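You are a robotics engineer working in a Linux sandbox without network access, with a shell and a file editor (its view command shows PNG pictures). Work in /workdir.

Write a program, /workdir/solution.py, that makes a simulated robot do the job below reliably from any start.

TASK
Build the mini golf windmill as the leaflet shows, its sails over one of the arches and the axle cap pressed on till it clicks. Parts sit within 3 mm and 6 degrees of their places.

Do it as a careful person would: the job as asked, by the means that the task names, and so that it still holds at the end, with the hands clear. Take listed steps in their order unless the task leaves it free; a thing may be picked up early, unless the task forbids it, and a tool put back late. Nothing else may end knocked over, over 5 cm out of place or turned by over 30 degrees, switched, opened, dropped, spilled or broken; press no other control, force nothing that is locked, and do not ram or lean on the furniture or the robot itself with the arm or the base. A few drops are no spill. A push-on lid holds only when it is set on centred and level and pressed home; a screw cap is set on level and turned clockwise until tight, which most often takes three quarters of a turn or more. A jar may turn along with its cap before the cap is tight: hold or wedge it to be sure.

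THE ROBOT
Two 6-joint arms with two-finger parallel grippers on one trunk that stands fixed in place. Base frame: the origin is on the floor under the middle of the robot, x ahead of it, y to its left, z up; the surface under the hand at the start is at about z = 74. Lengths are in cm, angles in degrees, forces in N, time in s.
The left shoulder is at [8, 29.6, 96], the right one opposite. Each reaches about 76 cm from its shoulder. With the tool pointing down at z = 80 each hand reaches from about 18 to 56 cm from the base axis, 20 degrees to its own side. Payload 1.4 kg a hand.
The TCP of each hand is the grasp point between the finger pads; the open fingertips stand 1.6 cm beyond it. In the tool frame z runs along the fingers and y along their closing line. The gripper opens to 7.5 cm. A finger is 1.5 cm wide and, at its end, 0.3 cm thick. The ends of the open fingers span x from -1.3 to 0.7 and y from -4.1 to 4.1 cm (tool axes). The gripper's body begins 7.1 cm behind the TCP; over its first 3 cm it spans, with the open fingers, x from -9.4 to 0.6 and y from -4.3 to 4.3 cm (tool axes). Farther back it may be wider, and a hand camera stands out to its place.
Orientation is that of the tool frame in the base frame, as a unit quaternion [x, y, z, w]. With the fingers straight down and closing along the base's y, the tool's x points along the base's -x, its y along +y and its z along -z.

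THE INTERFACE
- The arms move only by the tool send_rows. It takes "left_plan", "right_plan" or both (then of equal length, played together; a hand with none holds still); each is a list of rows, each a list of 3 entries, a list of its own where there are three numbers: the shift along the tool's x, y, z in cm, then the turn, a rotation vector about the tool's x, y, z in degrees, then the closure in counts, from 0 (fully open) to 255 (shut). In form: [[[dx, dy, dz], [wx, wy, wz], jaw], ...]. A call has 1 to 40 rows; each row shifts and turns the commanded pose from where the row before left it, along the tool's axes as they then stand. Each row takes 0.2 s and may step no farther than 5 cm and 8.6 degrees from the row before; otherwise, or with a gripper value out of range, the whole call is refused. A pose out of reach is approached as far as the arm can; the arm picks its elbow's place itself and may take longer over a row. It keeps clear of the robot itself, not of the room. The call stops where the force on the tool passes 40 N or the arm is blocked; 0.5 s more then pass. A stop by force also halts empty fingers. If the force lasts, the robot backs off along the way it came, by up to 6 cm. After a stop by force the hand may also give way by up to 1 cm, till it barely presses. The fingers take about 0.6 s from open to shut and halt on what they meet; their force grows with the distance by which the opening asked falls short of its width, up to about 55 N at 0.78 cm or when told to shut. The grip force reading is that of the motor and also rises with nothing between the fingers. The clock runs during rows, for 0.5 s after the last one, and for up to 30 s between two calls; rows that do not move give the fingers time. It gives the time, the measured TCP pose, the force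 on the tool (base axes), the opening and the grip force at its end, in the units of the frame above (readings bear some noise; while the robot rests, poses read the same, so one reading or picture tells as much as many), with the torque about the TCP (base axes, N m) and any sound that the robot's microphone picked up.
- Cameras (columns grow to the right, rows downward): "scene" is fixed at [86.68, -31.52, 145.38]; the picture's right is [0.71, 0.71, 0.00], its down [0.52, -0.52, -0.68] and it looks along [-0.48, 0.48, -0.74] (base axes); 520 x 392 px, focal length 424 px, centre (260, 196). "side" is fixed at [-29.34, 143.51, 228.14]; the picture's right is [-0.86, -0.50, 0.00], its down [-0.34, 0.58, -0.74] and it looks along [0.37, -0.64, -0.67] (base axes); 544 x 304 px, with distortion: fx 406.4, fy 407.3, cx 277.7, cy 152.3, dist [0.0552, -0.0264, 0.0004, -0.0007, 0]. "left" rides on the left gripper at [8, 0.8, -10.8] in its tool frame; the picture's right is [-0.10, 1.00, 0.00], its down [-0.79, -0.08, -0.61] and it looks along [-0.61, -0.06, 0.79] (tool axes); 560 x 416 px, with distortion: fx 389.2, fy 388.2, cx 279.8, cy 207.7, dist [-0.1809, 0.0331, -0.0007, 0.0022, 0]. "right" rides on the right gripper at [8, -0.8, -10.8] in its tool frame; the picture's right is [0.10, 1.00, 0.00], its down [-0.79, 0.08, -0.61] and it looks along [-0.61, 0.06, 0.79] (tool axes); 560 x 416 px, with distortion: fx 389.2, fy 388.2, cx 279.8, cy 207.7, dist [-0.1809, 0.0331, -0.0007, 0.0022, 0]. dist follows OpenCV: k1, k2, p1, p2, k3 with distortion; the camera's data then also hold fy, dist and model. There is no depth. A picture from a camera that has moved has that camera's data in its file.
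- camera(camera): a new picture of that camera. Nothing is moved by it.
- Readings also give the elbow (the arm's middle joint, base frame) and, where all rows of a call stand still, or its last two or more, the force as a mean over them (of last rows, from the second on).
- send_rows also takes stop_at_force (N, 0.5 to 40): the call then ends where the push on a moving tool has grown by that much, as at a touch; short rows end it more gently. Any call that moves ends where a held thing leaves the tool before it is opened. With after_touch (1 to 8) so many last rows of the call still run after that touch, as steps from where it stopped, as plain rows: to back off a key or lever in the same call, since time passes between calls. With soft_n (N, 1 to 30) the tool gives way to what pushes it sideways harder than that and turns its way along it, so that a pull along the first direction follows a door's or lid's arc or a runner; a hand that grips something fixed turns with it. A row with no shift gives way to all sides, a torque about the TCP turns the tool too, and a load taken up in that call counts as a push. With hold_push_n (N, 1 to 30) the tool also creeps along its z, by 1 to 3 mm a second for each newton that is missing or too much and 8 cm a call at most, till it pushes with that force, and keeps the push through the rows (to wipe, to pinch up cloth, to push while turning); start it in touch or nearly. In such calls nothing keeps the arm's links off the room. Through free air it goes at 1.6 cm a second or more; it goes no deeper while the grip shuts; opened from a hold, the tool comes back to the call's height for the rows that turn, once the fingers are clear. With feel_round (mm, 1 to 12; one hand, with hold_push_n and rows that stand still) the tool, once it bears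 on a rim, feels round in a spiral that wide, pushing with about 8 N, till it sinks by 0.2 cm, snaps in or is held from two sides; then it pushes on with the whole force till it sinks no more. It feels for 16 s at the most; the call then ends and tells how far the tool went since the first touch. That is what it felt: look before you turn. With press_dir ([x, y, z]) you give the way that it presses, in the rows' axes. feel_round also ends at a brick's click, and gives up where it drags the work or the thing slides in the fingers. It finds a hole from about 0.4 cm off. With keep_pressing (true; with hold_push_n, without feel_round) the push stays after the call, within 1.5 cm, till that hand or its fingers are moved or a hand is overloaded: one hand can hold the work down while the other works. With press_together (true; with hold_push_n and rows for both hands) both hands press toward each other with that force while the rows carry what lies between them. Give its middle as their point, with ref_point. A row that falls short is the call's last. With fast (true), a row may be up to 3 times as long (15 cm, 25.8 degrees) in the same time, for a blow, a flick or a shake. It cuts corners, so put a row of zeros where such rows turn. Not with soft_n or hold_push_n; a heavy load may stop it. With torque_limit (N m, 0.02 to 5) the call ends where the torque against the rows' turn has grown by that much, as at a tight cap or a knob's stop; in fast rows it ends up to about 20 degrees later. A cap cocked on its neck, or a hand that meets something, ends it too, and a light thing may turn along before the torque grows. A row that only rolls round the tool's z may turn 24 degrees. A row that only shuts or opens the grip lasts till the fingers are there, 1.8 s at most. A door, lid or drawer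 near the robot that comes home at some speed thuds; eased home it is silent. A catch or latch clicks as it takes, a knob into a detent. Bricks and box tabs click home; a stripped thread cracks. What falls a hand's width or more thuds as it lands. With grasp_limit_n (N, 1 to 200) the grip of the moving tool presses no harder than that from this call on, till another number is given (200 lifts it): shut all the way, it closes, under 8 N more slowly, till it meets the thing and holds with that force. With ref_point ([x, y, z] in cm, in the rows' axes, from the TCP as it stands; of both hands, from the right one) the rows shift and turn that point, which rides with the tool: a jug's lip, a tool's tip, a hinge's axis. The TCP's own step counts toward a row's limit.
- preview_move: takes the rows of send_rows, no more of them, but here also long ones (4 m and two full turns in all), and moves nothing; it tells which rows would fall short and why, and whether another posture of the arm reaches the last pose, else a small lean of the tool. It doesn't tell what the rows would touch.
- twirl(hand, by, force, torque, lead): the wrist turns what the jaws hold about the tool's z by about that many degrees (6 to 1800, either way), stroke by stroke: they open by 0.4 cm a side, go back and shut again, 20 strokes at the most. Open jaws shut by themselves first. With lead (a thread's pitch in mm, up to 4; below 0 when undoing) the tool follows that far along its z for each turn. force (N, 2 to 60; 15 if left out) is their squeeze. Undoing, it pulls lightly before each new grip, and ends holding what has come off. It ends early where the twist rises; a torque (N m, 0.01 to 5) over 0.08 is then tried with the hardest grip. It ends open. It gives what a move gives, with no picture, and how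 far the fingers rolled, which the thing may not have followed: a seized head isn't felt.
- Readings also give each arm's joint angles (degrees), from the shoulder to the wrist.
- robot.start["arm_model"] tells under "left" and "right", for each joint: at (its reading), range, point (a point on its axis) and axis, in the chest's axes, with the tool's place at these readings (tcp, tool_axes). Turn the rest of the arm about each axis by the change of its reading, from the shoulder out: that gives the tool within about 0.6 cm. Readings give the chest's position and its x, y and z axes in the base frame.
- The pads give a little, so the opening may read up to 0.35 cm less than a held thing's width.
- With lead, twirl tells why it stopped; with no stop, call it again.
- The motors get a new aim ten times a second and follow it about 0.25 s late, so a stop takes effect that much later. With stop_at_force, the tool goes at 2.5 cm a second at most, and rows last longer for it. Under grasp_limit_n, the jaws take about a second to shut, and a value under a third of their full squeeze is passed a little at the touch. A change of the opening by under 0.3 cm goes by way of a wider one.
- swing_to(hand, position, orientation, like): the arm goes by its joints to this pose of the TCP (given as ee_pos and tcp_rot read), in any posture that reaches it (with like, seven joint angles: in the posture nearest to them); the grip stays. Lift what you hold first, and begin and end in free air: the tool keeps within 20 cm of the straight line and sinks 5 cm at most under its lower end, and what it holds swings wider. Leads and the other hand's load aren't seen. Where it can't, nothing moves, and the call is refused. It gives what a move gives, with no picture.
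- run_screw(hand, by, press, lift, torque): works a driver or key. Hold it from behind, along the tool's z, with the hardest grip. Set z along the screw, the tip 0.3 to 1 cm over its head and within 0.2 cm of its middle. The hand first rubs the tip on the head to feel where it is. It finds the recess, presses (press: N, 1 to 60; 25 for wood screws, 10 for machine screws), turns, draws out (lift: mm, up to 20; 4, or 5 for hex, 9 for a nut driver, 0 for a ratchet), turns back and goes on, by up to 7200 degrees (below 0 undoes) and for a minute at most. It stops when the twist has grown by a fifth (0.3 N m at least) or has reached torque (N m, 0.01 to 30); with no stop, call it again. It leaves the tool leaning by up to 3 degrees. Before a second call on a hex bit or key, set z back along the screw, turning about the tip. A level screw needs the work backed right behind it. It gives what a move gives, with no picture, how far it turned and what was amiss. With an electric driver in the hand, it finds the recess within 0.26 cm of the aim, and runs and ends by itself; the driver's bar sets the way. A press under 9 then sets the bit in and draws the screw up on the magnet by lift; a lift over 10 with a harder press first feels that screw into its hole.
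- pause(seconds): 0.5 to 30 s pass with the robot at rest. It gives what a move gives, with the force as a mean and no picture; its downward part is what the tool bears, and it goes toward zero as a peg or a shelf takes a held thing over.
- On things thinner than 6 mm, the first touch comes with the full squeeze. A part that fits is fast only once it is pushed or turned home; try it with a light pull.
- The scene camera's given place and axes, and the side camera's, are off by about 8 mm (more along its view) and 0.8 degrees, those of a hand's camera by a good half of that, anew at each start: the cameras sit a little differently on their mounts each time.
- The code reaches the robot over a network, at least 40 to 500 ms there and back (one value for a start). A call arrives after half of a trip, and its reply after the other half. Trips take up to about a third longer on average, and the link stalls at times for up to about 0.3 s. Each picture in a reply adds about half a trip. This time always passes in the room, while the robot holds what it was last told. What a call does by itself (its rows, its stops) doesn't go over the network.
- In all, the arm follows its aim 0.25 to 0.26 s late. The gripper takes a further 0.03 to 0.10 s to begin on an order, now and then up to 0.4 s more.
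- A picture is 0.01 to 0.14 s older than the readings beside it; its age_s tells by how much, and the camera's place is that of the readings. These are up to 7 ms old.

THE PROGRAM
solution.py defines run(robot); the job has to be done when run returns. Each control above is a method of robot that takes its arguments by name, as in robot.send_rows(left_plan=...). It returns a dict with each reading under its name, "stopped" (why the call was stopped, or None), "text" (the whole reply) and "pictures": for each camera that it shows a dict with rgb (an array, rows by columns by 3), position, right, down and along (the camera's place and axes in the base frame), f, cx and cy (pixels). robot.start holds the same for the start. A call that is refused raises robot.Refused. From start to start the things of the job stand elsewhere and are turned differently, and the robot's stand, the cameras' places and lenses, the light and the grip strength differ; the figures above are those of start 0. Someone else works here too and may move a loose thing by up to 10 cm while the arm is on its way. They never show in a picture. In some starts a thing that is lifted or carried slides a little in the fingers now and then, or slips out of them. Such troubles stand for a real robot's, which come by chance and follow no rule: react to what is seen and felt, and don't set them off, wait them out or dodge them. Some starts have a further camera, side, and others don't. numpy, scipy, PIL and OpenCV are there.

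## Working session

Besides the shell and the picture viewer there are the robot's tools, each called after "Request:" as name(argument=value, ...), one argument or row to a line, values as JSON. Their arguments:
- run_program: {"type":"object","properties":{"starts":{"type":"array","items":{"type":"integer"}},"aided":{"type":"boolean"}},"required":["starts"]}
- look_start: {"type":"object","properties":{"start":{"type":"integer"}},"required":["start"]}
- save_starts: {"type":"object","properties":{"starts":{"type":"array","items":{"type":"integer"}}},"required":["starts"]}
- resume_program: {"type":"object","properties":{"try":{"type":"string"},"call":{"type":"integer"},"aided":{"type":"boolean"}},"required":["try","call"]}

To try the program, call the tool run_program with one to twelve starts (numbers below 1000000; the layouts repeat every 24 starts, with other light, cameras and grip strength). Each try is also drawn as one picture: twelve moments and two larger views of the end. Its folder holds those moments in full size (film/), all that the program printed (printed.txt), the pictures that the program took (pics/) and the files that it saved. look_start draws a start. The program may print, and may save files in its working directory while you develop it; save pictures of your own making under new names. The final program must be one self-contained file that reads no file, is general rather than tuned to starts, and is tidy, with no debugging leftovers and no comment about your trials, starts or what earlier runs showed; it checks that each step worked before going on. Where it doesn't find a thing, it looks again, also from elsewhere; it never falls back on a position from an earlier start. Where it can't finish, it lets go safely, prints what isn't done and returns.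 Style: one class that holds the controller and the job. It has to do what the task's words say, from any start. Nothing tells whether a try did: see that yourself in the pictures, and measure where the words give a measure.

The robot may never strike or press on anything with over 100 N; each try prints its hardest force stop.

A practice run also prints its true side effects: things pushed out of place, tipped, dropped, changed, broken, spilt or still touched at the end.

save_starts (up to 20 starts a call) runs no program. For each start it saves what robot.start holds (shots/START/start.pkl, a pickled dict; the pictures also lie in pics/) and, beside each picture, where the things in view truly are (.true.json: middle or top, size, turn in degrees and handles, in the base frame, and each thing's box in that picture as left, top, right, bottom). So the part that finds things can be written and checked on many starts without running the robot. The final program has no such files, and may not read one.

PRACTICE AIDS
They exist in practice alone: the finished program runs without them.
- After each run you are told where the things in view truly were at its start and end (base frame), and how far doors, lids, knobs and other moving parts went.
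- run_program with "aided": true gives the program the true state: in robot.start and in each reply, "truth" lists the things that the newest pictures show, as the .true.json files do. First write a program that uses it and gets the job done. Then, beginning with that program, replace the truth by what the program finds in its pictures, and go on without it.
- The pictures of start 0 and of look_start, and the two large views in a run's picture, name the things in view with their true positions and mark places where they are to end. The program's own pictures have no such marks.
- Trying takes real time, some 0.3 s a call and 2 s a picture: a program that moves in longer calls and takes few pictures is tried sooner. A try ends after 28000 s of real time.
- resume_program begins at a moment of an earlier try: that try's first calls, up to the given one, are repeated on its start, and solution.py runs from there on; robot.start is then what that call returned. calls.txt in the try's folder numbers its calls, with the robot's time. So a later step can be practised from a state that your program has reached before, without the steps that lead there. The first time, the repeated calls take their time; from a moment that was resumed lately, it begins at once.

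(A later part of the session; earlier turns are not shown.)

```bash
cd /workdir && cat src/d_kit.py src/g_parts.py src/e_arm.py
```

```text
# ---------------------------------------------------------------- the kit

TABLE = 74.0  # in the robot's base frame
BOARD_HALF, BOARD_TOP = np.array([15.0, 27.0]), 0.6
BASE_ON_BOARD = np.array([6.5, 0.0, 2.4])  # the middle of the base's top
WALL_HEIGHT, WALL_Y, ARCH_X = 7.5, 3.8, 3.2
AXLE_Z, AXLE_ROOT, AXLE_TIP = 2.0, -2.5, -7.1  # in the head's frame


def block(x, y, half_x, half_y, top):
    outline = mirrored([[half_x - 0.25, -half_y], [half_x, 0.25 - half_y], [half_x, half_y - 0.25],
                        [half_x - 0.25, half_y]])
    return prism(outline + [x, y], BOARD_TOP, top, "z", "wood", smooth=True)


def ring(radius, bore, low, high, colour, inside="hole"):
    marks = [(circle(0, 0, bore, 16 if bore < 1 else 28), inside, end) for end in (-1, 1)]
    return prism(circle(0, 0, radius), low, high, "z", colour, marks=marks, smooth=True)


def base_plate(x, y, top):
    marks = [(rect(x, y + side * WALL_Y, 1.6, 0.33), "hole", 1) for side in (-1, 1)]
    marks.append((rect(x, y, 6.99, 0.15), "any", 1))
    return prism(rect(x, y, 7, 9.5), top - 1.8, top, "z", "green", "wood", marks)


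def make_shapes():
    board = [prism(rect(0, 0, *BOARD_HALF), 0, BOARD_TOP, "z", "board"), block(8, 20, 5.5, 6, 2.2),
             block(-7.5, 20, 5.5, 6.2, 2.6), block(-7.5, 1.5, 2.8, 2.8, 3.1)]
    deck_marks = [(rect(0, y, 1.25, 0.37), "any", end) for y in (-WALL_Y, WALL_Y) for end in (-1, 1)]
    plain = mirrored([[1.35, -1.1], [1.55, -0.9], [1.55, 0], [4.8, 0], [4.8, 7.5], [3.75, 7.5],
                      [3.55, 7.3], [3.55, 3.75], [2.85, 3.75], [2.85, 7.3], [2.65, 7.5], [1.2, 7.5],
                      [1.2, 8.5], [1.0, 8.7]])
    bow = [[2.5 * np.sin(a), 3.2 + 2.5 * np.cos(a)] for a in np.radians([0.1, 30, 60, 90])]
    arch = mirrored(bow + [[2.5, 0], [3.25, 0], [3.45, 0.2], [3.45, 3.78], [4.15, 3.78],
                           [4.15, 0.2], [4.35, 0], [5.4, 0], [5.4, 7.48]])
    blade = np.array([[0.8, -0.73], [8.25, -0.73], [8.25, 2.42], [3.4, 2.04], [0.8, 0.62]])
    blades = [prism(blade @ turn(Z, a)[:2, :2].T, 0, 0.6, "z", "white", "flute")
              for a in (0, 90, 180, 270)]
    gable = [[-2.48, 0], [2.48, 0], [2.48, 3.55], [0, 5.6], [-2.48, 3.55]]
    card = (-0.3, 0.3)
    return {
        "board": make_shape(board, 0.5),
        "board with base": make_shape(board + [base_plate(*BASE_ON_BOARD)], 0.5),
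        "base": make_shape([base_plate(0, 0, 0)], 0.5),
        "plain wall": make_shape([prism(plain, *card, "y", "card", "flute")], 0.4,
                                 [box((-4.8, 4.8), card, (0, 7.5)), box((-1.2, 1.2), card, (7, 8.7)),
                                  box((-1.55, 1.55), card, (-1.1, 1))]),
        "arched wall": make_shape([prism(arch, *card, "x", "red", "flute")], 0.4,
                                  [box(card, (-5.4, 5.4), (5, 7.5)), box(card, (2.5, 5.4), (0, 7)),
                                   box(card, (-5.4, -2.5), (0, 7))]),
        "deck": make_shape([prism(rect(0, 0, 5, 6), 0, 0.6, "z", "card", "flute", deck_marks),
                            prism(circle(0, 0, 1.89), 0.6, 2.4, "z", "cork", smooth=True, rims=(-1,)),
                            prism(circle(0, 0, 1.65), 2.75, 2.8, "z", "cork", smooth=True, rims=(1,))]),
        "tube": make_shape([ring(2.25, 1.93, -4.5, 4.5, "grey", "any")]),
        "head": make_shape([prism(gable, AXLE_ROOT, 2.5, "x", "red"),
                            prism(circle(0, AXLE_Z, 0.4, 12), AXLE_TIP + 0.1, AXLE_ROOT, "x", "wood",
                                  smooth=True),
                            prism(circle(0, 0, 1.89), -1.6, 0, "z", "cork", smooth=True, rims=()),
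                            prism(circle(0, 0, 1.65), -2, -1.95, "z", "cork", smooth=True, rims=(-1,))],
                           0.3),
        "spacer": make_shape([ring(1.2, 0.43, -0.8, 0.8, "cork")], 0.25),
        "sails": make_shape(blades + [ring(1.4, 0.44, 0.6, 1.8, "blue"),
                                      prism(circle(0, 0, 1.1), 0, 0.6, "z", "white", smooth=True,
                                            rims=())]),
        "cap": make_shape([prism(circle(0, 0, 1.4), 0, 1.3, "z", "yellow", smooth=True)], 0.25),
    }


SHAPES = make_shapes()


# ---------------------------------------------------------------- the leaflet's steps

SQUEEZE = {"plain wall": 30, "arched wall": 30, "deck": 30, "tube": 8, "head": 12, "spacer": 12,
           "sails": 15, "cap": 20}  # N
HAND_OVER = 2.5  # the cost of passing a part from hand to hand


def spins(count):
    return pose(R=turn(Z, np.arange(count) * 360 / count))


def pinches(point, closing, width, tilts, cost=0.0, floor=None, down=-Z):
    """Grasps of a point along the closing line, the fingers tilted about that line: the tool's
    pose in the part's frame, the width and a cost. With `floor`, the fingertips reach that level."""
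    grasps = []
    for z, y in itertools.product(turn(closing, np.array(tilts)) @ down, (closing, -closing)):
        R = axes_of(np.cross(y, z), y, z)
        T = pose(point - R @ PAD, R)
        if floor is not None:
            T = shifted(T, down * (floor * down[2] - (apply(T, FINGER_TIP) @ down).max()))
        grasps.append((T, width, cost))
    return grasps


def backstops(side):
    """Poses of the shut fingers behind the head's back edge on this side, level with the axle."""
    tools = []
    for angle in (0, 10, 20):
        normal = turn(Z, side * angle) @ X
        point = np.array([2.5, side * 2.48, AXLE_Z]) + 0.45 * normal
        tools += pinches(point, normal, 0, np.arange(-100, 101, 10), 0.01 * abs(angle - 5))
    return [(T @ pose(0.8 * Z), width, cost) for T, width, cost in tools if T[1, 2] * side < -0.75]


def make_body(name, kind, T=None, **fields):
    return Record(name=name, kind=kind, shape=SHAPES[kind], T=T, cov=spread(0.05, 0.5), share=0.0,
                  expected=0.0, **fields)


def make_part(name, kind, grasps, twins, rests, on, seat, gates, tip, push, rack=None):
    """A part that goes, along its own -z, to `seat` in the frame of the body `on`.

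    `twins` are the turns that leave it the same, `rests` the ways it can lie loose, `gates` the
    distances from the seat at which it has to find an opening, `tip` the level of its leading end,
    `push` the force that seats it, and `rack` its place in the board's racks, if it has one.
    """
    fitting = [(T, width, cost + 0.6 * min(1, 1 + T[2, 2])) for T, width, cost in grasps
               if distance(apply(T, hand_cloud(width + 0.5)[0]), SHAPES[kind].hulls).min() > 0.05]
    poses, widths, costs = map(np.array, zip(*fitting))
    return make_body(name, kind, None if rack is None else pose(rack), grasps=poses, widths=widths,
                     costs=costs, twins=twins, round=len(twins) > 2, rests=rests, on=on, seat=seat,
                     gates=gates, tip=Z * tip, push=push, done=False,
                     shortfalls=[0, 1.2, 2.3] if kind == "arched wall" else [0])


def make_kit():
    """The board, the base, and the parts in the leaflet's order."""
    all_round, steep = np.arange(-180, 180, 10), np.arange(-60, 61, 10)
    flips = pose(R=turn(X, np.array([0, 180])))
    either_end = (flips[:, None] @ spins(24)).reshape(-1, 4, 4)
    on_side, upside_down = turn(X, 90), turn(X, 180)
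    plain = [grasp for x, z, cost in [(0, 6.2, 0), (1.8, 6.2, 0.1), (4, 6.4, 0.4), (3.6, 2.5, 0.3)]
             for grasp in pinches([x, 0, z], Y, 0.6, all_round, cost)]
    arched = [grasp for y, z, cost in [(0, 6.4, 0), (2.2, 6.8, 0.2), (4.9, 6.7, 0.7)]
              for grasp in pinches([0, y, z], X, 0.6, np.arange(-110, 111, 5), cost)]
    arched += pinches([0, 4.5, 3], X, 0.6, all_round, 0.3)
    deck = [grasp for R in turn(Z, np.arange(0, 180, 15))
            for grasp in pinches([0, 0, 2], R @ Y, 3.78, steep, floor=0.85)]
    tube = [grasp for z in (1, 2.6) for grasp in pinches([0, 0, z], Y, 4.5, np.arange(0, 101, 10))]
    head = pinches([0, 0, 1.9], Y, 4.96, all_round)
    spacer = pinches([0, 0, 0], Y, 2.4, np.arange(0, 61, 10), floor=-0.5)
    sails = pinches([0, 0, 1], Y, 2.8, np.arange(0, 41, 10), floor=0.8)
    cap = pinches([0, 0, 1], Y, 2.8, np.arange(0, 41, 10), floor=0.22)

    def on_axle(x):
        return pose([AXLE_ROOT - x, 0, AXLE_Z], turn(Y, -90))

    return [
        make_body("board", "board", pose()),
        make_body("base", "base", pose(BASE_ON_BOARD), rests=[EYE], round=False),
        make_part("first plain wall", "plain wall", plain, spins(2), [on_side], "base",
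                  pose(-Y * WALL_Y), [1.1], -1.1, 6, rack=(8, 17, 2.2)),
        make_part("second plain wall", "plain wall", plain, spins(2), [on_side], "base",
                  pose(Y * WALL_Y), [1.1], -1.1, 6, rack=(8, 23, 2.2)),
        make_part("first arched wall", "arched wall", arched, spins(2), [turn(Y, 90)], "base",
                  pose(X * ARCH_X), [7.5, 3.75], 0, 6, rack=(-4.5, 20, 1)),
        make_part("second arched wall", "arched wall", arched, spins(2), [turn(Y, 90)], "base",
                  pose(-X * ARCH_X), [7.5, 3.75], 0, 6, rack=(-10.5, 20, 1)),
        make_part("deck", "deck", deck, spins(2), [EYE], "base",
                  pose(Z * WALL_HEIGHT), [1.2], 0, 6),
        make_part("tube", "tube", tube, either_end, [EYE, on_side], "deck",
                  pose(Z * 5.1), [2.2], -4.5, 6),
        make_part("head", "head", head, spins(1), [on_side, on_side.T], "tube",
                  pose(Z * 4.5), [2.0], -2.0, 6, rack=(-7.5, 1.5, 3.1)),
        make_part("spacer", "spacer", spacer, either_end, [EYE, on_side], "head",
                  on_axle(0.8), [4.6], -0.8, 0),
        make_part("sails", "sails", sails, spins(24), [EYE, upside_down], "head",
                  on_axle(1.6), [3.0], 0, 0),
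        make_part("cap", "cap", cap, spins(24), [EYE, on_side], "head",
                  on_axle(3.6), [1.0], 0, 0),
    ]


# ---------------------------------------------------------------- the arms

JOINTS = [0, 1, 3, 4, 5, 6]  # the readings' entries that move
JOINT_AXES = np.array([Z, Y, Y, Y, X, Z])
STIFFNESS = np.array([320.0, 320, 320, 40, 40, 40])  # N m per radian
OPENING = 7.5
PAD = np.array([-0.1, 0, 0.75])  # the middle of the fingertips, in the tool frame

# A finger's cross-sections: tool z, back and front x, and thickness.
FINGER = np.array([[-8, -9.4, 0.9, 2.4], [-6, -9.4, 0.9, 2.4], [-5.3, -6.4, 0.9, 2.3],
                   [-3.4, -4.75, 0.9, 1.45], [-1.5, -2.95, 0.9, 0.62], [0, -1.65, 0.88, 0.42],
                   [1.12, -0.71, 0.86, 0.3], [1.56, 0.45, 0.6, 0.25]])
# The fingers' outlines as the hand's camera sees them, with y counted from the pad.
FINGER_TIP = [[-0.71, -0.03, 1.12], [0.55, 0.03, 1.54], [0.86, 0.16, 1.15], [0.89, 0.62, -1.56]]
FINGER_LINES = (np.array([[-5.24, 0.23, -4.04]] + FINGER_TIP + [[0.91, 2.31, -5.66]]),
                np.array([[-4.71, 0.19, -3.36]] + FINGER_TIP + [[0.82, 2.23, -5.22]]))
PALM = ((-9.4, 0.9), (-4.5, 4.5), (-10.1, -6.2))


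def finger_shape(side, width):
    return make_shape([wire((line + Y * width / 2) * [1, s, 1], np.array([-0.3, s * (0.5 + width / 2), -3]),
                            "finger", unit(X - Z)) for line, s in zip(FINGER_LINES, (-side, side))], 0.15)


def finger_points(levels, width):
    """Points round both fingers' cross-sections at these levels: (finger, level, point, 3)."""
    back, front, thick = (np.interp(levels, FINGER[:, 0], column) for column in FINGER.T[1:])
    one = np.array([[x, width / 2 + y, levels] for x in (back, (back + front) / 2, front)
                    for y in (0 * thick, thick)]).transpose(2, 0, 1)
    return np.array([one, one * [1, -1, 1]])


def make_arm(start, name):
    """An arm's chain from the robot's own model, with its errors still unknown."""
    model = start["arm_model"][name]
    at, limits, points, axes = (np.array(model[key], float)[JOINTS]
                                for key in ("at", "range", "point", "axis"))
    sign = np.sign(axes[0, 2])
    scale, zero = DEGREE * np.array([sign, 1, 1, 1, sign, sign]), np.array([0, 0, 0, 0, 90, 0])
    arm = Record(name=name, side=-sign, limits=np.sort((limits.T - zero) * scale, 0),
                 links=np.zeros((7, 3)), motors=(at - zero) * scale,
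                 home=np.radians([-10 * sign, -5, 100, 62, 0, 0]))
    points[0, 2] = points[1, 2]
    points[4:] = points[4] + axes[4] * ((points[5] - points[4]) @ axes[4])
    steps = np.diff(np.vstack([np.zeros(3), points, model["tcp"]]), axis=0)
    turns = np.concatenate([[EYE], frames(arm, arm.motors)[:6, :3, :3]])
    arm.links = np.einsum("ni,nij->nj", steps, turns)
    arm.chest = pose(start["chest position"], axes_of(*start["chest axes"]))
    tool = pose(start[name + "_ee_pos"], arm.chest[:3, :3] @ axes_of(*model["tool_axes"]))
    arm.told_mount = inv(tool) @ camera_pose(start["pictures"][name])
    # What is estimated: four kinds of joint error, the chest's pose in the world, the camera's mount.
    arm.errors, arm.base, arm.mount = np.zeros((4, 6)), arm.chest, arm.told_mount
    arm.cov = block_diag(np.diag(np.repeat(ERROR_SPREAD, 6) ** 2), spread([1.8, 1.8, 0.5], [0.7, 0.9, 1]),
                         spread([0.3, 0.3, 0.6], 0.35, arm.mount))
    arm.command, arm.in_step, arm.jaw, arm.width = arm.motors, False, 0, OPENING
    arm.held, arm.grip, arm.way_out, arm.calibrations = None, None, None, 0
    return arm


def frames(arm, q):
    """The poses of the six links and the tool in the chest's frame: (..., 7, 4, 4)."""
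    steps = pose(arm.links, rot(np.concatenate([JOINT_AXES * q[..., None], 0 * q[..., None, :3]], -2)))
    return np.stack(list(itertools.accumulate(np.moveaxis(steps, -3, 0), np.matmul)), -3)


def tool_at(arm, q):
    return arm.base @ frames(arm, q)[..., 6, :, :]


def solve(arm, T):
    """Joint angles that put the tool at T in the chest's frame; not a number where none do."""
    x, z = T[..., :3, 0], T[..., :3, 2]
    wrist = T[..., :3, 3] - T[..., :3, :3] @ arm.links[6] - arm.links[0]
    swing = np.arctan2(wrist[..., 1], wrist[..., 0])
    c, s = np.cos(swing), np.sin(swing)

    def in_plane(v):
        return v[..., 2] + 1j * (v[..., 0] * c + v[..., 1] * s)

    _, shoulder, upper, fore, hand = (link[2] + 1j * link[0] for link in arm.links[:5])
    down = np.exp(1j * np.angle(in_plane(z)))
    reach = in_plane(wrist) - shoulder - hand * down
    cosine = (abs(reach) ** 2 - abs(upper) ** 2 - abs(fore) ** 2) / (2 * abs(upper) * abs(fore))
    elbow = np.arccos(np.where(abs(cosine) < 1, cosine, np.nan)) - np.angle(fore / upper)
    lift = np.angle(reach) - np.angle(upper + fore * np.exp(1j * elbow))
    pitch = np.angle(down * np.exp(-1j * (lift + elbow)))
    sway = np.arctan2(z[..., 0] * s - z[..., 1] * c, abs(in_plane(z)))
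    roll = np.arctan2((x[..., 1] * c - x[..., 0] * s) / np.cos(sway), (in_plane(x) / down).imag)
    return np.stack([swing, lift, elbow, pitch, sway, roll], -1)


def joints_for(arm, T):
    return solve(arm, inv(arm.base) @ T)


def jacobian(arm, q, point):
    """The nudge of a pose at this point of the world for a turn of each joint."""
    links = arm.base @ frames(arm, q)[:6]
    axes = np.einsum("nij,nj->ni", links[:, :3, :3], JOINT_AXES)
    return np.c_[np.cross(axes, point - links[:, :3, 3]), axes].T


# A joint's true angle differs from its motor's by an offset, a sag per N m of weight, a play that
# follows the weight's sign, and a rest that holds only near the present posture.
ERROR_SPREAD = np.radians([2.0, 0.3, 0.5, 0.1])


def error_terms(arm, q):
    links = frames(arm, q)
    P = links[:, :3, 3]
    centres = np.array([P[0], (P[1] + P[2]) / 2, (P[2] + P[3]) / 2, 0.3 * P[3] + 0.7 * P[4],
                        apply(links[5], 3.5 * Z), apply(links[5], 7.6 * Z)])
    weights = np.triu(np.tile([0, 13.7, 9.8, 4.4, 3.9, 6.9], (6, 1)))
    moments = np.cross(weights @ centres - weights.sum(1)[:, None] * P[:6], -Z) / 100
    torque = np.einsum("nij,nj,ni->n", links[:6, :3, :3], JOINT_AXES, moments)
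    return np.array([np.ones(6), torque, np.tanh(torque / 0.1), np.ones(6)])


def joint_errors(arm, q):
    return (arm.errors * error_terms(arm, q)).sum(0)


def motors_for(arm, q):
    return q - joint_errors(arm, q - joint_errors(arm, q))


def set_motors(arm, motors):
    """Takes over a reading of the motors and reckons where the arm truly is."""
    keep = np.exp(-norm(motors - arm.motors) / (25 * DEGREE))
    fade = np.r_[np.ones(18), np.full(6, keep), np.ones(12)]
    arm.cov = arm.cov * np.outer(fade, fade) + np.diag(1 - fade ** 2) * ERROR_SPREAD[3] ** 2
    arm.errors[3] *= keep
    arm.motors, arm.q = motors, motors + joint_errors(arm, motors)
    arm.tool = tool_at(arm, arm.q)
    if arm.held:
        arm.held.T = arm.tool @ arm.grip


def camera_terms(arm):
    """How the hand camera's pose follows each of the things that are estimated."""
    eye = (arm.tool @ arm.mount)[:3, 3]
    J = jacobian(arm, arm.q, eye)
    lever = np.cross(EYE, eye - arm.base[:3, 3]).T
    return np.hstack([J * term for term in error_terms(arm, arm.motors)]
                     + [np.block([[EYE, lever], [0 * EYE, EYE]]), np.kron(np.eye(2), arm.tool[:3, :3])])


def learn(arm, terms, before, moved, after):
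    """Kalman step for a camera pose that a fit has moved, its covariance narrowing as given."""
    gain = arm.cov @ terms.T @ inv(before)
    step = gain @ moved
    arm.cov = arm.cov - gain @ (before - after) @ gain.T
    arm.errors = arm.errors + step[:24].reshape(4, 6)
    arm.base, arm.mount = nudge(arm.base, step[24:30]), nudge(arm.mount, step[30:])
    set_motors(arm, arm.motors)


def limbs(arm, q):
    """The arm and the hand's camera as capsules in the world: ends, radius, number of samples."""
    links = arm.base @ frames(arm, q)
    camera = apply(arm.told_mount, -1.2 * Z)

    def at(link, point=np.zeros(3)):
        return links[..., link, :3, :3] @ point + links[..., link, :3, 3]

    return [(at(1), at(2), 4.5, 3), (at(2), at(2, arm.links[3] * X), 4.5, 2),
            (at(2, arm.links[3] * X), at(3), 3.5, 8), (at(3, -Y), at(3, Y), 3.8, 2),
            (at(4), at(4, -5 * X), 3.6, 3), (at(4), at(5, 5.5 * Z), 3.3, 3),
            (at(5, 3 * Z), at(6, camera), 0.7, 7), (at(6, camera), at(6, camera + 0.1 * X), 1.8, 1)]


def hand_hulls(width):
    levels = finger_points(FINGER[:, 0], width)
    return np.array([hull(finger[i:i + 2].reshape(-1, 3)) for finger in levels
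                     for i in range(len(FINGER) - 1)] + [box(*PALM)])


def arm_hulls(arm, q, width, loaded=True):
    hand = list(hand_hulls(width)) + (list(arm.held.shape.hulls @ inv(arm.grip)) if loaded and arm.held else [])
    return list(hand @ inv(tool_at(arm, q))) + [capsule(*limb[:3]) for limb in limbs(arm, q)]


def hand_cloud(width):
    """Points on the gripper in the tool frame, and the room that each needs."""
    fingers = finger_points(np.r_[1.56, 1.12, np.arange(0.6, -3, -0.6), np.arange(-3, -6.5, -1)], width)
    fingers = fingers.reshape(-1, 3)
    palm = list(itertools.product(np.linspace(*PALM[0], 6), np.linspace(*PALM[1], 6), PALM[2]))
    return np.vstack([fingers, palm]), np.r_[0.1 + 0.05 * (1.56 - fingers[:, 2]), np.full(len(palm), 0.6)]


def clearance(arm, q, width, hulls, load=np.zeros((0, 3))):
    """For each posture: the spare room of the whole arm, and of all but its fingertips and load."""
    hand, needs = hand_cloud(width)
    clouds, needs = [apply(tool_at(arm, q), np.vstack([hand, load]))], [needs, np.zeros(len(load))]
    for a, b, radius, count in limbs(arm, q):
        clouds.append(np.linspace(b, a, count, endpoint=False, axis=1))
        needs.append(np.full(count, radius + 0.4))
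    needs = np.concatenate(needs)
    spare = distance(np.concatenate(clouds, 1), hulls) - needs
    return spare.min(1), spare[:, needs > 0.25].min(1)


def hands_apart(grasps, widths, other_grasp, other_width):
    """The spare room between two hands on one part, for each of the first one's grasps."""
    hulls = hand_hulls(other_width + 1.2) @ inv(other_grasp)
    room = np.zeros(grasps.shape[:-2])
    for width in np.unique(widths):
        some, (hand, needs) = np.broadcast_to(widths == width, room.shape), hand_cloud(width + 1)
        room[some] = (distance(apply(grasps[some], hand), hulls) - 2 * needs).min(1)
    return room


def crowding(room):
    return np.where(room > 0, np.exp(-room.clip(0)), np.inf)


def strain(arm, q):
    """A cost that grows near the joints' limits and the stretched elbow; infinite beyond them."""
    motors = np.nan_to_num(q - arm.errors[0], nan=9.0)
    room = np.minimum(motors - arm.limits[0], arm.limits[1] - motors) / DEGREE
    room[..., 2] = np.minimum(room[..., 2] - 15, (motors[..., 2] / DEGREE - 20) / 2)
    room[..., 4] -= 12
    return np.where(room.min(-1) > 3, np.exp((3 - np.maximum(room, 3)) / 7).sum(-1), np.inf)
```

```bash
cd /workdir && cat src/a_geom.py src/b_colour.py src/c_solid.py src/f_see.py
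```

```text
"""Builds the mini golf windmill with two arms, guided by edge models fitted to the pictures.

Lengths are in cm, joint angles in radians and poses are 4 x 4 matrices. "World" is the frame of the
work board: its origin lies on the table under the board's middle, x points away from the robot.
"""
import functools
import itertools
from types import SimpleNamespace as Record

import cv2
import numpy as np
from scipy import ndimage
from scipy.linalg import block_diag
from scipy.sparse.csgraph import dijkstra
from scipy.spatial.transform import Rotation

# ---------------------------------------------------------------- geometry

EYE = np.eye(3)
X, Y, Z = EYE
DEGREE = np.pi / 180
norm, inv = np.linalg.norm, np.linalg.inv


def unit(v):
    return v / (norm(v, axis=-1, keepdims=True) + 1e-12)


def rot(w):
    """Rotation matrices of rotation vectors."""
    return Rotation.from_rotvec(w.reshape(-1, 3)).as_matrix().reshape(w.shape + (3,))


def rotvec(T):
    return Rotation.from_matrix(T[..., :3, :3]).as_rotvec()


def turn(axis, degrees):
    return rot(np.multiply.outer(np.radians(degrees), axis))


def axes_of(x, y, z):
    """The rotation whose axes come nearest to these."""
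    u, _, v = np.linalg.svd(np.array([x, y, z], float).T)
    return u @ v


def pose(p=(0, 0, 0), R=EYE):
    T = np.zeros(np.broadcast_shapes(np.shape(p)[:-1], R.shape[:-2]) + (4, 4))
    T[..., :3, :3], T[..., :3, 3], T[..., 3, 3] = R, p, 1
    return T


def apply(T, points):
    """The points moved by one pose, or by each of many."""
    moved = np.asarray(points, float) @ T[..., :3, :3].swapaxes(-1, -2)
    return moved + (T[:3, 3] if T.ndim == 2 else T[..., None, :3, 3])


def nudge(T, d):
    """T shifted by d[:3] and turned about its own origin by d[3:], both in the outer axes."""
    return pose(T[:3, 3] + d[..., :3], rot(d[..., 3:]) @ T[:3, :3])


def gap(A, B):
    """The nudge that takes B to A."""
    return np.concatenate([A[..., :3, 3] - B[:3, 3], rotvec(A[..., :3, :3] @ B[:3, :3].T)], -1)


def shifted(T, v):
    return pose(T[..., :3, 3] + v, T[..., :3, :3])


def spread(cm, degrees, R=EYE):
    """Covariance of a nudge with these standard deviations along and about the axes of R."""
    axes = block_diag(R[:3, :3], R[:3, :3]) * np.r_[np.ones(3) * cm, np.ones(3) * np.radians(degrees)]
    return axes @ axes.T


def limited(v, length):
    return v * min(1, length / (norm(v) + 1e-12))


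def across(v, direction):
    return v - (v @ direction) * direction


FACETS = unit(np.array(sorted(itertools.product((-1.0, 0.0, 1.0), repeat=3), key=norm)[1:]))


def hull(points, margin=0.0):
    """A convex hull with 26 facets, as rows of normal and offset. The first six make a box."""
    return np.c_[FACETS, -(np.asarray(points) @ FACETS.T).max(0) - margin]


def box(xs, ys, zs):
    return hull(list(itertools.product(xs, ys, zs)))


def capsule(a, b, radius):
    T = pose(a, np.linalg.svd([b - a])[2].T)
    return hull(apply(inv(T), [a, b]), radius) @ inv(T)


def distance(points, hulls):
    """How far the points are from the nearest hull, up to 8 cm."""
    flat = np.c_[points.reshape(-1, 3), np.ones(points.size // 3)].T.copy()
    least = np.full(flat.shape[1], 8.0)
    for planes in hulls:
        near = np.flatnonzero((planes[:6] @ flat).max(0) < least)
        least[near] = np.minimum(least[near], (planes @ flat[:, near]).max(0))
    return least.reshape(points.shape[:-1])


def screened(points, eye, hulls):
    """Whether one of the hulls lies between each point and the eye."""
    hidden = np.zeros(len(points), bool)
    for planes in hulls:
        a = planes[:, :3] @ points.T + planes[:, 3:]
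        b = planes[:, :3] @ eye[:, None] + planes[:, 3:]
        if b.max() > 0:
            t = a / (a - b - 1e-9)
            hidden |= (np.where(a > b, t, 0).max(0, initial=0)
                       < np.where(a > b, 1, t).min(0, initial=1))
    return hidden


# ---------------------------------------------------------------- colours

# Mean and spread of log(red / green), log(blue / green) and log brightness, after white balance.
COLOURS = {
    "any": (0.0, 0.0, 4.5, 99.0, 99.0, 99.0),
    "green": (-0.47, -0.37, 4.76, 0.24, 0.18, 0.7),
    "board": (0.21, -0.09, 4.57, 0.13, 0.13, 0.7),
    "wood": (0.22, -0.23, 4.60, 0.17, 0.17, 0.9),
    "card": (0.26, -0.23, 4.75, 0.15, 0.16, 0.9),
    "flute": (0.27, -0.18, 4.60, 0.28, 0.22, 0.9),
    "cork": (0.29, -0.26, 4.70, 0.15, 0.16, 0.9),
    "red": (0.88, -0.06, 4.40, 0.32, 0.20, 0.9),
    "white": (0.05, 0.02, 5.40, 0.13, 0.13, 0.6),
    "grey": (0.10, -0.01, 4.95, 0.12, 0.11, 0.8),
    "blue": (-0.18, 0.38, 4.65, 0.25, 0.20, 0.8),
    "yellow": (0.26, -0.80, 4.75, 0.18, 0.28, 0.9),
    "hole": (0.25, -0.25, 3.60, 0.60, 0.60, 0.7),
    "finger": (0.07, 0.05, 4.10, 0.17, 0.17, 0.7),
}
COLOUR_INDEX = {name: i for i, name in enumerate(COLOURS)}
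COLOUR_TABLE = np.array(list(COLOURS.values()), np.float32)


def likeness(tones, colour):
    """How well tones (..., 3) match the colours with these indices, from 0 to 1."""
    row = COLOUR_TABLE[colour]
    off = (tones - row[..., :3]) / row[..., 3:]
    return np.exp(-0.5 * np.einsum("...i,...i", off, off))


# ---------------------------------------------------------------- solids

# The outline's two axes and the extrusion's axis of a prism, as columns.
ALONG = {"z": EYE, "x": np.array([Y, Z, X]).T, "y": np.array([X, Z, -Y]).T}


def rect(x, y, half_x, half_y):
    return np.array([[-1, -1], [1, -1], [1, 1], [-1, 1]]) * [half_x, half_y] + [x, y]


def circle(x, y, radius, corners=28):
    a = np.arange(corners) * 2 * np.pi / corners
    return np.c_[np.cos(a), np.sin(a)] * radius * 1.004 + [x, y]


def mirrored(right_half):
    """A counter-clockwise outline from its right half, listed from the bottom up."""
    half = np.array(right_half, float)
    return np.vstack([half, half[::-1] * [-1, 1]])


def sides_of(outline):
    """Each side's ends and outward normal, and the normal of the side before it."""
    a = np.c_[outline, np.zeros(len(outline))]
    b = np.roll(a, -1, 0)
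    normals = unit(np.cross(b - a, Z))
    return zip(a, b, normals, np.roll(normals, 1, 0))


def prism(outline, low, high, axis, ends, sides=None, marks=(), smooth=False, rims=(-1, 1)):
    """An extruded outline with the colours of its ends and sides, and marks drawn on its ends.

    A mark is (outline, colour, end), with end 1 for the high end and -1 for the low one. `rims`
    names the ends whose rims are sharp; `smooth` sides show only as an outline. An edge is stored
    as its two ends, its faces' normals, the ways into these faces, their colours, and whether it
    shows only as an outline.
    """
    sides, rows = sides or ends, []
    for a, b, normal, before in sides_of(outline):
        for end in rims:
            up = Z * (high if end > 0 else low)
            rows.append((a + up, b + up, Z * end, normal, -normal, -Z * end, ends, sides, False))
        if np.cross(before, normal)[2] > 0 or before @ normal < 0.8:
            rows.append((a + Z * low, a + Z * high, normal, before, np.cross(Z, normal),
                         np.cross(before, Z), sides, sides, smooth or before @ normal > 0.8))
    for mark, colour, end in marks:
        up = Z * (high if end > 0 else low)
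        for a, b, normal, _ in sides_of(mark):
            rows.append((a + up, b + up, Z * end, Z * end, normal, -normal, ends, colour, False))
    edges = np.array([row[:6] for row in rows]) @ ALONG[axis].T
    corners = edges[:, :2].reshape(-1, 3)
    middle = (corners.min(0) + corners.max(0)) / 2
    return Record(outline=np.array(outline, float), low=low, high=high, axes=ALONG[axis],
                  edges=edges, colours=[[COLOUR_INDEX[name] for name in row[6:8]] for row in rows],
                  only_outline=[row[8] for row in rows], middle=middle,
                  radius=norm(corners - middle, axis=1).max())


def wire(corners, inside, colour, facing):
    """Lines on the outline of a thing that lies on the side of `inside`."""
    edges = np.array([(a, b, facing, -facing, inside - a, inside - a)
                      for a, b in zip(corners, corners[1:])])
    return Record(outline=None, edges=edges, colours=[[COLOUR_INDEX[colour]] * 2] * len(edges),
                  only_outline=[False] * len(edges))


def hides(solid, points, eye):
    """Whether the prism lies between each point and the eye, all in its own frame."""
    hidden = np.zeros(len(points), bool)
    rays, away = unit(eye - points), solid.middle - points
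    near = np.flatnonzero((away * away).sum(1) - (away * rays).sum(1) ** 2 < solid.radius ** 2 + 0.1)
    if len(near) == 0:
        return hidden
    start = (points[near] + 0.03 * rays[near]) @ solid.axes
    way = eye @ solid.axes - start
    ends = np.array([solid.low + 1e-3, solid.high - 1e-3])
    t = np.clip(np.sort((ends - start[:, 2:]) / (way[:, 2:] + 1e-12)), 0, 1)
    keep = t[:, 1] > t[:, 0]
    near, start, way, t = near[keep], start[keep], way[keep], t[keep]
    a = solid.outline[None] - start[:, None, :2]
    e = np.roll(solid.outline, -1, 0) - solid.outline
    wx, wy = way[:, :1], way[:, 1:2]
    det = wx * e[:, 1] - wy * e[:, 0] + 1e-12
    on_ray = (a[..., 0] * e[:, 1] - a[..., 1] * e[:, 0]) / det
    on_side = (a[..., 0] * wy - a[..., 1] * wx) / det
    crossing = (on_side >= 0) & (on_side < 1) & (on_ray > t[:, :1])
    hidden[near] = (crossing.sum(1) % 2 == 1) | (crossing & (on_ray < t[:, 1:])).any(1)
    return hidden


def make_shape(pieces, step=0.4, hulls=None):
    """A rigid thing made of prisms, with sample points along all its edges."""
    edges = np.concatenate([p.edges for p in pieces])
    lengths = norm(edges[:, 1] - edges[:, 0], axis=1)
    counts = np.maximum(1, np.round(lengths / step)).astype(int)
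    edge = np.repeat(np.arange(len(edges)), counts)
    share = np.concatenate([(np.arange(n) + 0.5) / n for n in counts])[:, None]
    edges = edges[edge]
    return Record(solids=[p for p in pieces if p.outline is not None], edge=edge,
                  points=edges[:, 0] * (1 - share) + edges[:, 1] * share,
                  tangents=unit(edges[:, 1] - edges[:, 0]), normals=edges[:, 2:4],
                  inwards=edges[:, 4:6], lengths=(lengths / counts)[edge],
                  colours=np.concatenate([p.colours for p in pieces])[edge],
                  only_outline=np.concatenate([p.only_outline for p in pieces])[edge],
                  hulls=np.array(hulls or [hull(p.edges[:, :2].reshape(-1, 3)) for p in pieces]))


def hulls_of(body):
    return list(body.shape.hulls @ inv(body.T))


# ---------------------------------------------------------------- seeing

SCAN_STEP = 0.5  # pixels


def camera_pose(picture):
    return pose(picture["position"], axes_of(picture["right"], picture["down"], picture["along"]))


def make_view(name, picture, cast):
    """A picture with its camera's pose, the covariance of that pose and what screens its sight."""
    rgb = np.asarray(picture["rgb"], np.float32)
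    red, green, blue = np.log(rgb + 12).transpose(2, 0, 1)
    tones = np.dstack([red - green, blue - green, np.log(rgb.mean(2) + 12)]) - cast
    return Record(name=name, size=np.array(rgb.shape[1::-1]), level=np.sqrt(rgb + 20),
                  tones=tones.astype(np.float32), dist=np.array(picture.get("dist", np.zeros(5))),
                  focal=np.array([picture["f"], picture.get("fy", picture["f"])]),
                  centre=np.array([picture["cx"], picture["cy"]]) - 0.5,
                  T=camera_pose(picture), cov=spread(0.9, 0.7), screens=[])


def project(view, points):
    x, y, depth = np.moveaxis((points - view.T[:3, 3]) @ view.T[:3, :3], -1, 0)
    x, y = x / np.maximum(depth, 0.01), y / np.maximum(depth, 0.01)
    k1, k2, p1, p2, k3 = view.dist
    r2 = np.minimum(x * x + y * y, 1.5)
    k = 1 + r2 * (k1 + r2 * (k2 + r2 * k3)) + np.clip(2 * p1 * y + 2 * p2 * x, -0.1, 0.1)
    return np.stack([x * k + p2 * r2, y * k + p1 * r2], -1) * view.focal + view.centre


def sample(image, pixels):
    flat = np.clip(pixels, -9, 3000).astype(np.float32).reshape(-1, 2)
    padded = np.resize(flat, (len(flat) // 1000 + 1, 1000, 2))
    values = cv2.remap(image, padded, None, cv2.INTER_LINEAR)
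    return values.reshape(-1, 3)[:len(flat)].reshape(pixels.shape[:-1] + (3,))


def shows(view, pixels):
    u, v = pixels[..., 0], pixels[..., 1]
    return (u > 3) & (v > 3) & (u < view.size[0] - 4) & (v < view.size[1] - 4)


def sees(view, points, bodies):
    """Which of the points are in the picture, hidden neither by the bodies nor by the robot."""
    seen = shows(view, project(view, points))
    for body in bodies:
        back = inv(body.T)
        local, eye = apply(back, points), apply(back, view.T[:3, 3])
        for solid in body.shape.solids:
            seen[seen] = ~hides(solid, local[seen], eye)
    seen[seen] = ~screened(apply(inv(view.T), points[seen]), np.zeros(3), view.screens)
    return seen


def outline_of(shape, T, eye):
    """The edge points of a shape that face the eye, with the colours to expect on both sides."""
    to_eye = unit(apply(inv(T), eye) - shape.points)
    facing = np.einsum("nij,nj->ni", shape.normals, to_eye)
    crease = (facing > 0).all(1)
    i = np.flatnonzero((facing > 0).any(1) & ~(crease & (shape.only_outline | (facing.min(1) < 0.15))))
    sideways = np.cross(shape.tangents[i], to_eye[i])
    side = np.einsum("nkj,nj->nk", shape.inwards[i], sideways)
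    colours = [np.where((facing[i] > 0.1) & (side * sign > 0), shape.colours[i], 0).max(1)
               for sign in (-1, 1)]
    return (apply(T, shape.points[i]), shape.tangents[i] @ T[:3, :3].T, sideways @ T[:3, :3].T,
            np.stack(colours, 1), shape.lengths[i], shape.edge[i])


def find_edges(view, bodies, others, reach):
    """The bodies' edge points that the view should show, and the picture's edges near each."""
    rows = [outline_of(body.shape, body.T, view.T[:3, 3]) for body in bodies]
    columns = [np.concatenate(column) for column in zip(*rows)]
    columns.append(np.repeat(np.arange(len(rows)), [len(row[0]) for row in rows]))
    seen = sees(view, columns[0], bodies + [b for b in others if b not in bodies])
    points, tangents, _, colours, lengths, edge, body = (column[seen] for column in columns)
    pixels = project(view, points)
    slope = np.stack([project(view, points + 1e-3 * e) - pixels for e in EYE], 2) / 1e-3
    along = np.einsum("nij,nj->ni", slope, tangents)
    normal = unit(along) @ [[0, 1], [-1, 0]]
    bins = int(np.ceil(reach / SCAN_STEP)) + 4
    steps = np.arange(-bins, bins + 1) * SCAN_STEP
    line = pixels[:, None] + steps[:, None] * normal[:, None]
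    level, tones = (sum(sample(image, line + k * unit(along)[:, None]) for k in (-1.2, 0, 1.2)) / 3
                    for image in (view.level, view.tones))
    change = ndimage.gaussian_filter1d(level, 1.3, axis=1, order=1) / SCAN_STEP
    grey = change.mean(2, keepdims=True)
    size = np.sqrt(grey[..., 0] ** 2 + 1.5 * ((change - grey) ** 2).sum(2))
    before, here, after = size[:, 3:-5], size[:, 4:-4], size[:, 5:-3]
    peak = (here > before) & (here >= after) & (here > 0.1) & shows(view, line[:, 4:-4])
    strength = peak * here ** 2 / (here ** 2 + 0.2 ** 2)
    for colour, beside in zip(colours.T, (tones[:, :-8], tones[:, 8:])):
        strength = strength * np.minimum(1, 0.05 + 1.6 * likeness(beside, colour[:, None]))
    place = steps[4:-4] + SCAN_STEP / 2 * (before - after) / np.minimum(before - 2 * here + after, -1e-9)
    best = np.argsort(-strength, axis=1)[:, :5]
    strength = np.take_along_axis(strength, best, 1)
    return Record(points=points, pixels=pixels, body=body, edge=edge + 10000 * body,
                  gain=np.einsum("ni,nij->nj", normal, slope), strength=strength,
                  weight=np.minimum(norm(along, axis=1) * lengths / 6, 1.5),
                  offset=np.where(strength > 0, np.take_along_axis(place, best, 1), 999.0))


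def edge_terms(edges, T):
    """Pixels that each edge point moves along its normal for a nudge of the pose T."""
    return np.c_[edges.gain, np.cross(edges.points - T[:3, 3], edges.gain)]


def joined(sets):
    return Record(**{key: np.concatenate([vars(s)[key] for s in sets]) for key in vars(sets[0])},
                  view=np.repeat(np.arange(len(sets)), [len(s.points) for s in sets]))


def match(offset, strength, moved, width):
    """For points moved so far along their normals: the edge that suits each best, and how well."""
    suits = strength / (1 + ((offset - moved[..., None]) / width) ** 2) ** 2
    best = suits.argmax(-1)[..., None]
    return (np.take_along_axis(np.broadcast_to(offset, suits.shape), best, -1)[..., 0],
            np.take_along_axis(suits, best, -1)[..., 0])


def best_nudge(J, edges, mean, cov, tries=200):
    """Searches the whole prior for the nudge that lays most points on edges of the picture."""
    rng = np.random.default_rng(0)
    share = np.minimum(1, edges.weight * 300 / edges.weight.sum()) + 1e-9
    some = rng.random(len(J)) < share
    J, offset, strength = J[some], edges.offset[some], edges.strength[some]
    weight = (edges.weight / share)[some]
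    d, P = np.tile(mean, (tries, 1)), np.tile(cov, (tries, 1, 1))
    chance = weight * strength.max(1) + 1e-9
    for _ in range(12):
        i = rng.choice(len(J), tries, p=chance / chance.sum())
        PJ = np.einsum("hij,hj->hi", P, J[i])
        variance = (PJ * J[i]).sum(1) + 1.0
        miss = offset[i] - (J[i] * d).sum(1)[:, None]
        odds = strength[i] ** 2 * np.exp(-0.5 * miss ** 2 / variance[:, None])
        odds = np.c_[odds, np.full(tries, 0.02)]
        k = (np.log(odds + 1e-30) + rng.gumbel(size=odds.shape)).argmax(1)
        gain = PJ / variance[:, None] * (k < offset.shape[1])[:, None]
        d += gain * miss[np.arange(tries), k % offset.shape[1]][:, None]
        P -= gain[:, :, None] * PJ[:, None]
    d[0] = 0
    info = inv(cov)
    outer = (J[:, :, None] * J[:, None]).reshape(len(J), -1)
    for width, keep in ((4.0, tries // 4), (3.0, tries // 8), (2.0, tries // 8), (2.0, 1)):
        aim, suits = match(offset, strength, d @ J.T, width)
        score = suits @ weight - 0.5 * (((d - mean) @ info) * (d - mean)).sum(1)
        top = np.argsort(-score)[:keep]
        w = suits[top] * weight
        d = np.linalg.solve((w @ outer).reshape(-1, 6, 6) + info,
                            ((w * aim[top]) @ J + info @ mean)[..., None])[..., 0]
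    return d[0]


def lock(thing, views, bodies, others):
    """Moves a body or a view, within its covariance, to where the edges roughly agree."""
    prior, sign = thing.T, -1 if thing in views else 1
    edges = joined([find_edges(view, bodies, others, 1) for view in views])
    if edges.weight.sum() < 4:
        return
    J = edge_terms(edges, thing.T)
    doubt = np.sqrt(((J @ thing.cov) * J).sum(1))
    doubts = [np.percentile(np.r_[0, doubt[edges.view == i]], 80) for i in range(len(views))]
    for factor, limit in ((2.5, 60), (0.7, 16)):
        if factor * max(doubts) > 3:
            edges = joined([find_edges(view, bodies, others, np.clip(factor * doubt, 3, limit))
                            for view, doubt in zip(views, doubts)])
            if edges.weight.sum() >= 4:
                J = sign * edge_terms(edges, thing.T)
                thing.T = nudge(thing.T, best_nudge(J, edges, gap(prior, thing.T), thing.cov))


def fit(views, bodies, others=(), seek=()):
    """Moves the views and the bodies within their covariances until the bodies' edges lie on those
    in the pictures, and narrows the covariances. The things in `seek` may be many pixels off.
    Notes on each thing how much of its edges was to be `expected` and what `share` was found."""
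    things = views + bodies
    priors = [thing.T for thing in things]
    for thing in seek:
        if thing in views:
            lock(thing, [thing], [b for b in bodies if b not in seek], bodies + list(others))
        else:
            lock(thing, views, [thing], bodies + list(others))
    info = block_diag(*[inv(thing.cov) for thing in things])
    for widths in ((3.0, 2.0, 2.0), (1.5, 1.2, 1.2)):
        edges = joined([find_edges(view, bodies, others, 4) for view in views])
        own = np.c_[edges.view[:, None] == range(len(views)), edges.body[:, None] == range(len(bodies))]
        J = np.hstack([edge_terms(edges, thing.T) * own[:, [i]] * (-1 if i < len(views) else 1)
                       for i, thing in enumerate(things)])
        group = np.unique(edges.edge * len(views) + edges.view, return_inverse=True)[1]
        pull = info @ np.concatenate([gap(prior, thing.T) for prior, thing in zip(priors, things)])
        d = np.zeros(len(pull))
        for width in widths:
            aim, suits = match(edges.offset, edges.strength, J @ d, width)
            # The points of one edge share their error, so a long edge counts less than its length.
            w = suits * edges.weight
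            w = w / (0.4 ** 2 + 0.25 ** 2 * np.bincount(group, w)[group])
            cov = inv(info + (J.T * w) @ J)
            d = cov @ (pull + (w * aim) @ J)
        for thing, step in zip(things, d.reshape(-1, 6)):
            thing.T = nudge(thing.T, step)
    found = edges.weight * (match(edges.offset, edges.strength, J @ d, 1.5)[1] > 0.15)
    for i, thing in enumerate(things):
        thing.cov = cov[6 * i:6 * i + 6, 6 * i:6 * i + 6]
        thing.expected = edges.weight @ own[:, i]
        thing.share = found @ own[:, i] / (thing.expected + 1e-6)


def resemblance(view, shape, R, spots, margin):
    """How much the picture looks like the shape, turned by R, at each of the spots: 0 to 1."""
    scores = np.zeros(len(spots))
    tiles = np.floor(spots[:, :2] / 16) @ [1, 100]
    for tile in np.unique(tiles):
        here = np.flatnonzero(tiles == tile)
        T = pose(spots[here].mean(0), R)
        points, _, sideways, colours, lengths, _ = outline_of(shape, T, view.T[:3, 3])
        local, eye = apply(inv(T), points), apply(inv(T), view.T[:3, 3])
        weight = lengths * norm(sideways, axis=1)
        for solid in shape.solids:
            weight = weight * ~hides(solid, local, eye)
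        count = int(np.clip(weight.sum() / 4, 32, 120))
        i = np.searchsorted(weight.cumsum(), (np.arange(count) + 0.5) / count * weight.sum())
        pairs = (points[i] - T[:3, 3])[:, None] + unit(sideways[i])[:, None] * [[-margin], [margin]]
        pixels = project(view, spots[here, None, None] + pairs)
        tones = sample(view.tones, pixels)
        contrast = (tones[:, :, 0] - tones[:, :, 1]) ** 2 @ [3, 3, 1]
        alike = (likeness(tones, colours[i]) * shows(view, pixels)).prod(2)
        scores[here] = (alike * contrast / (contrast + 0.05)).mean(1)
    return scores
```

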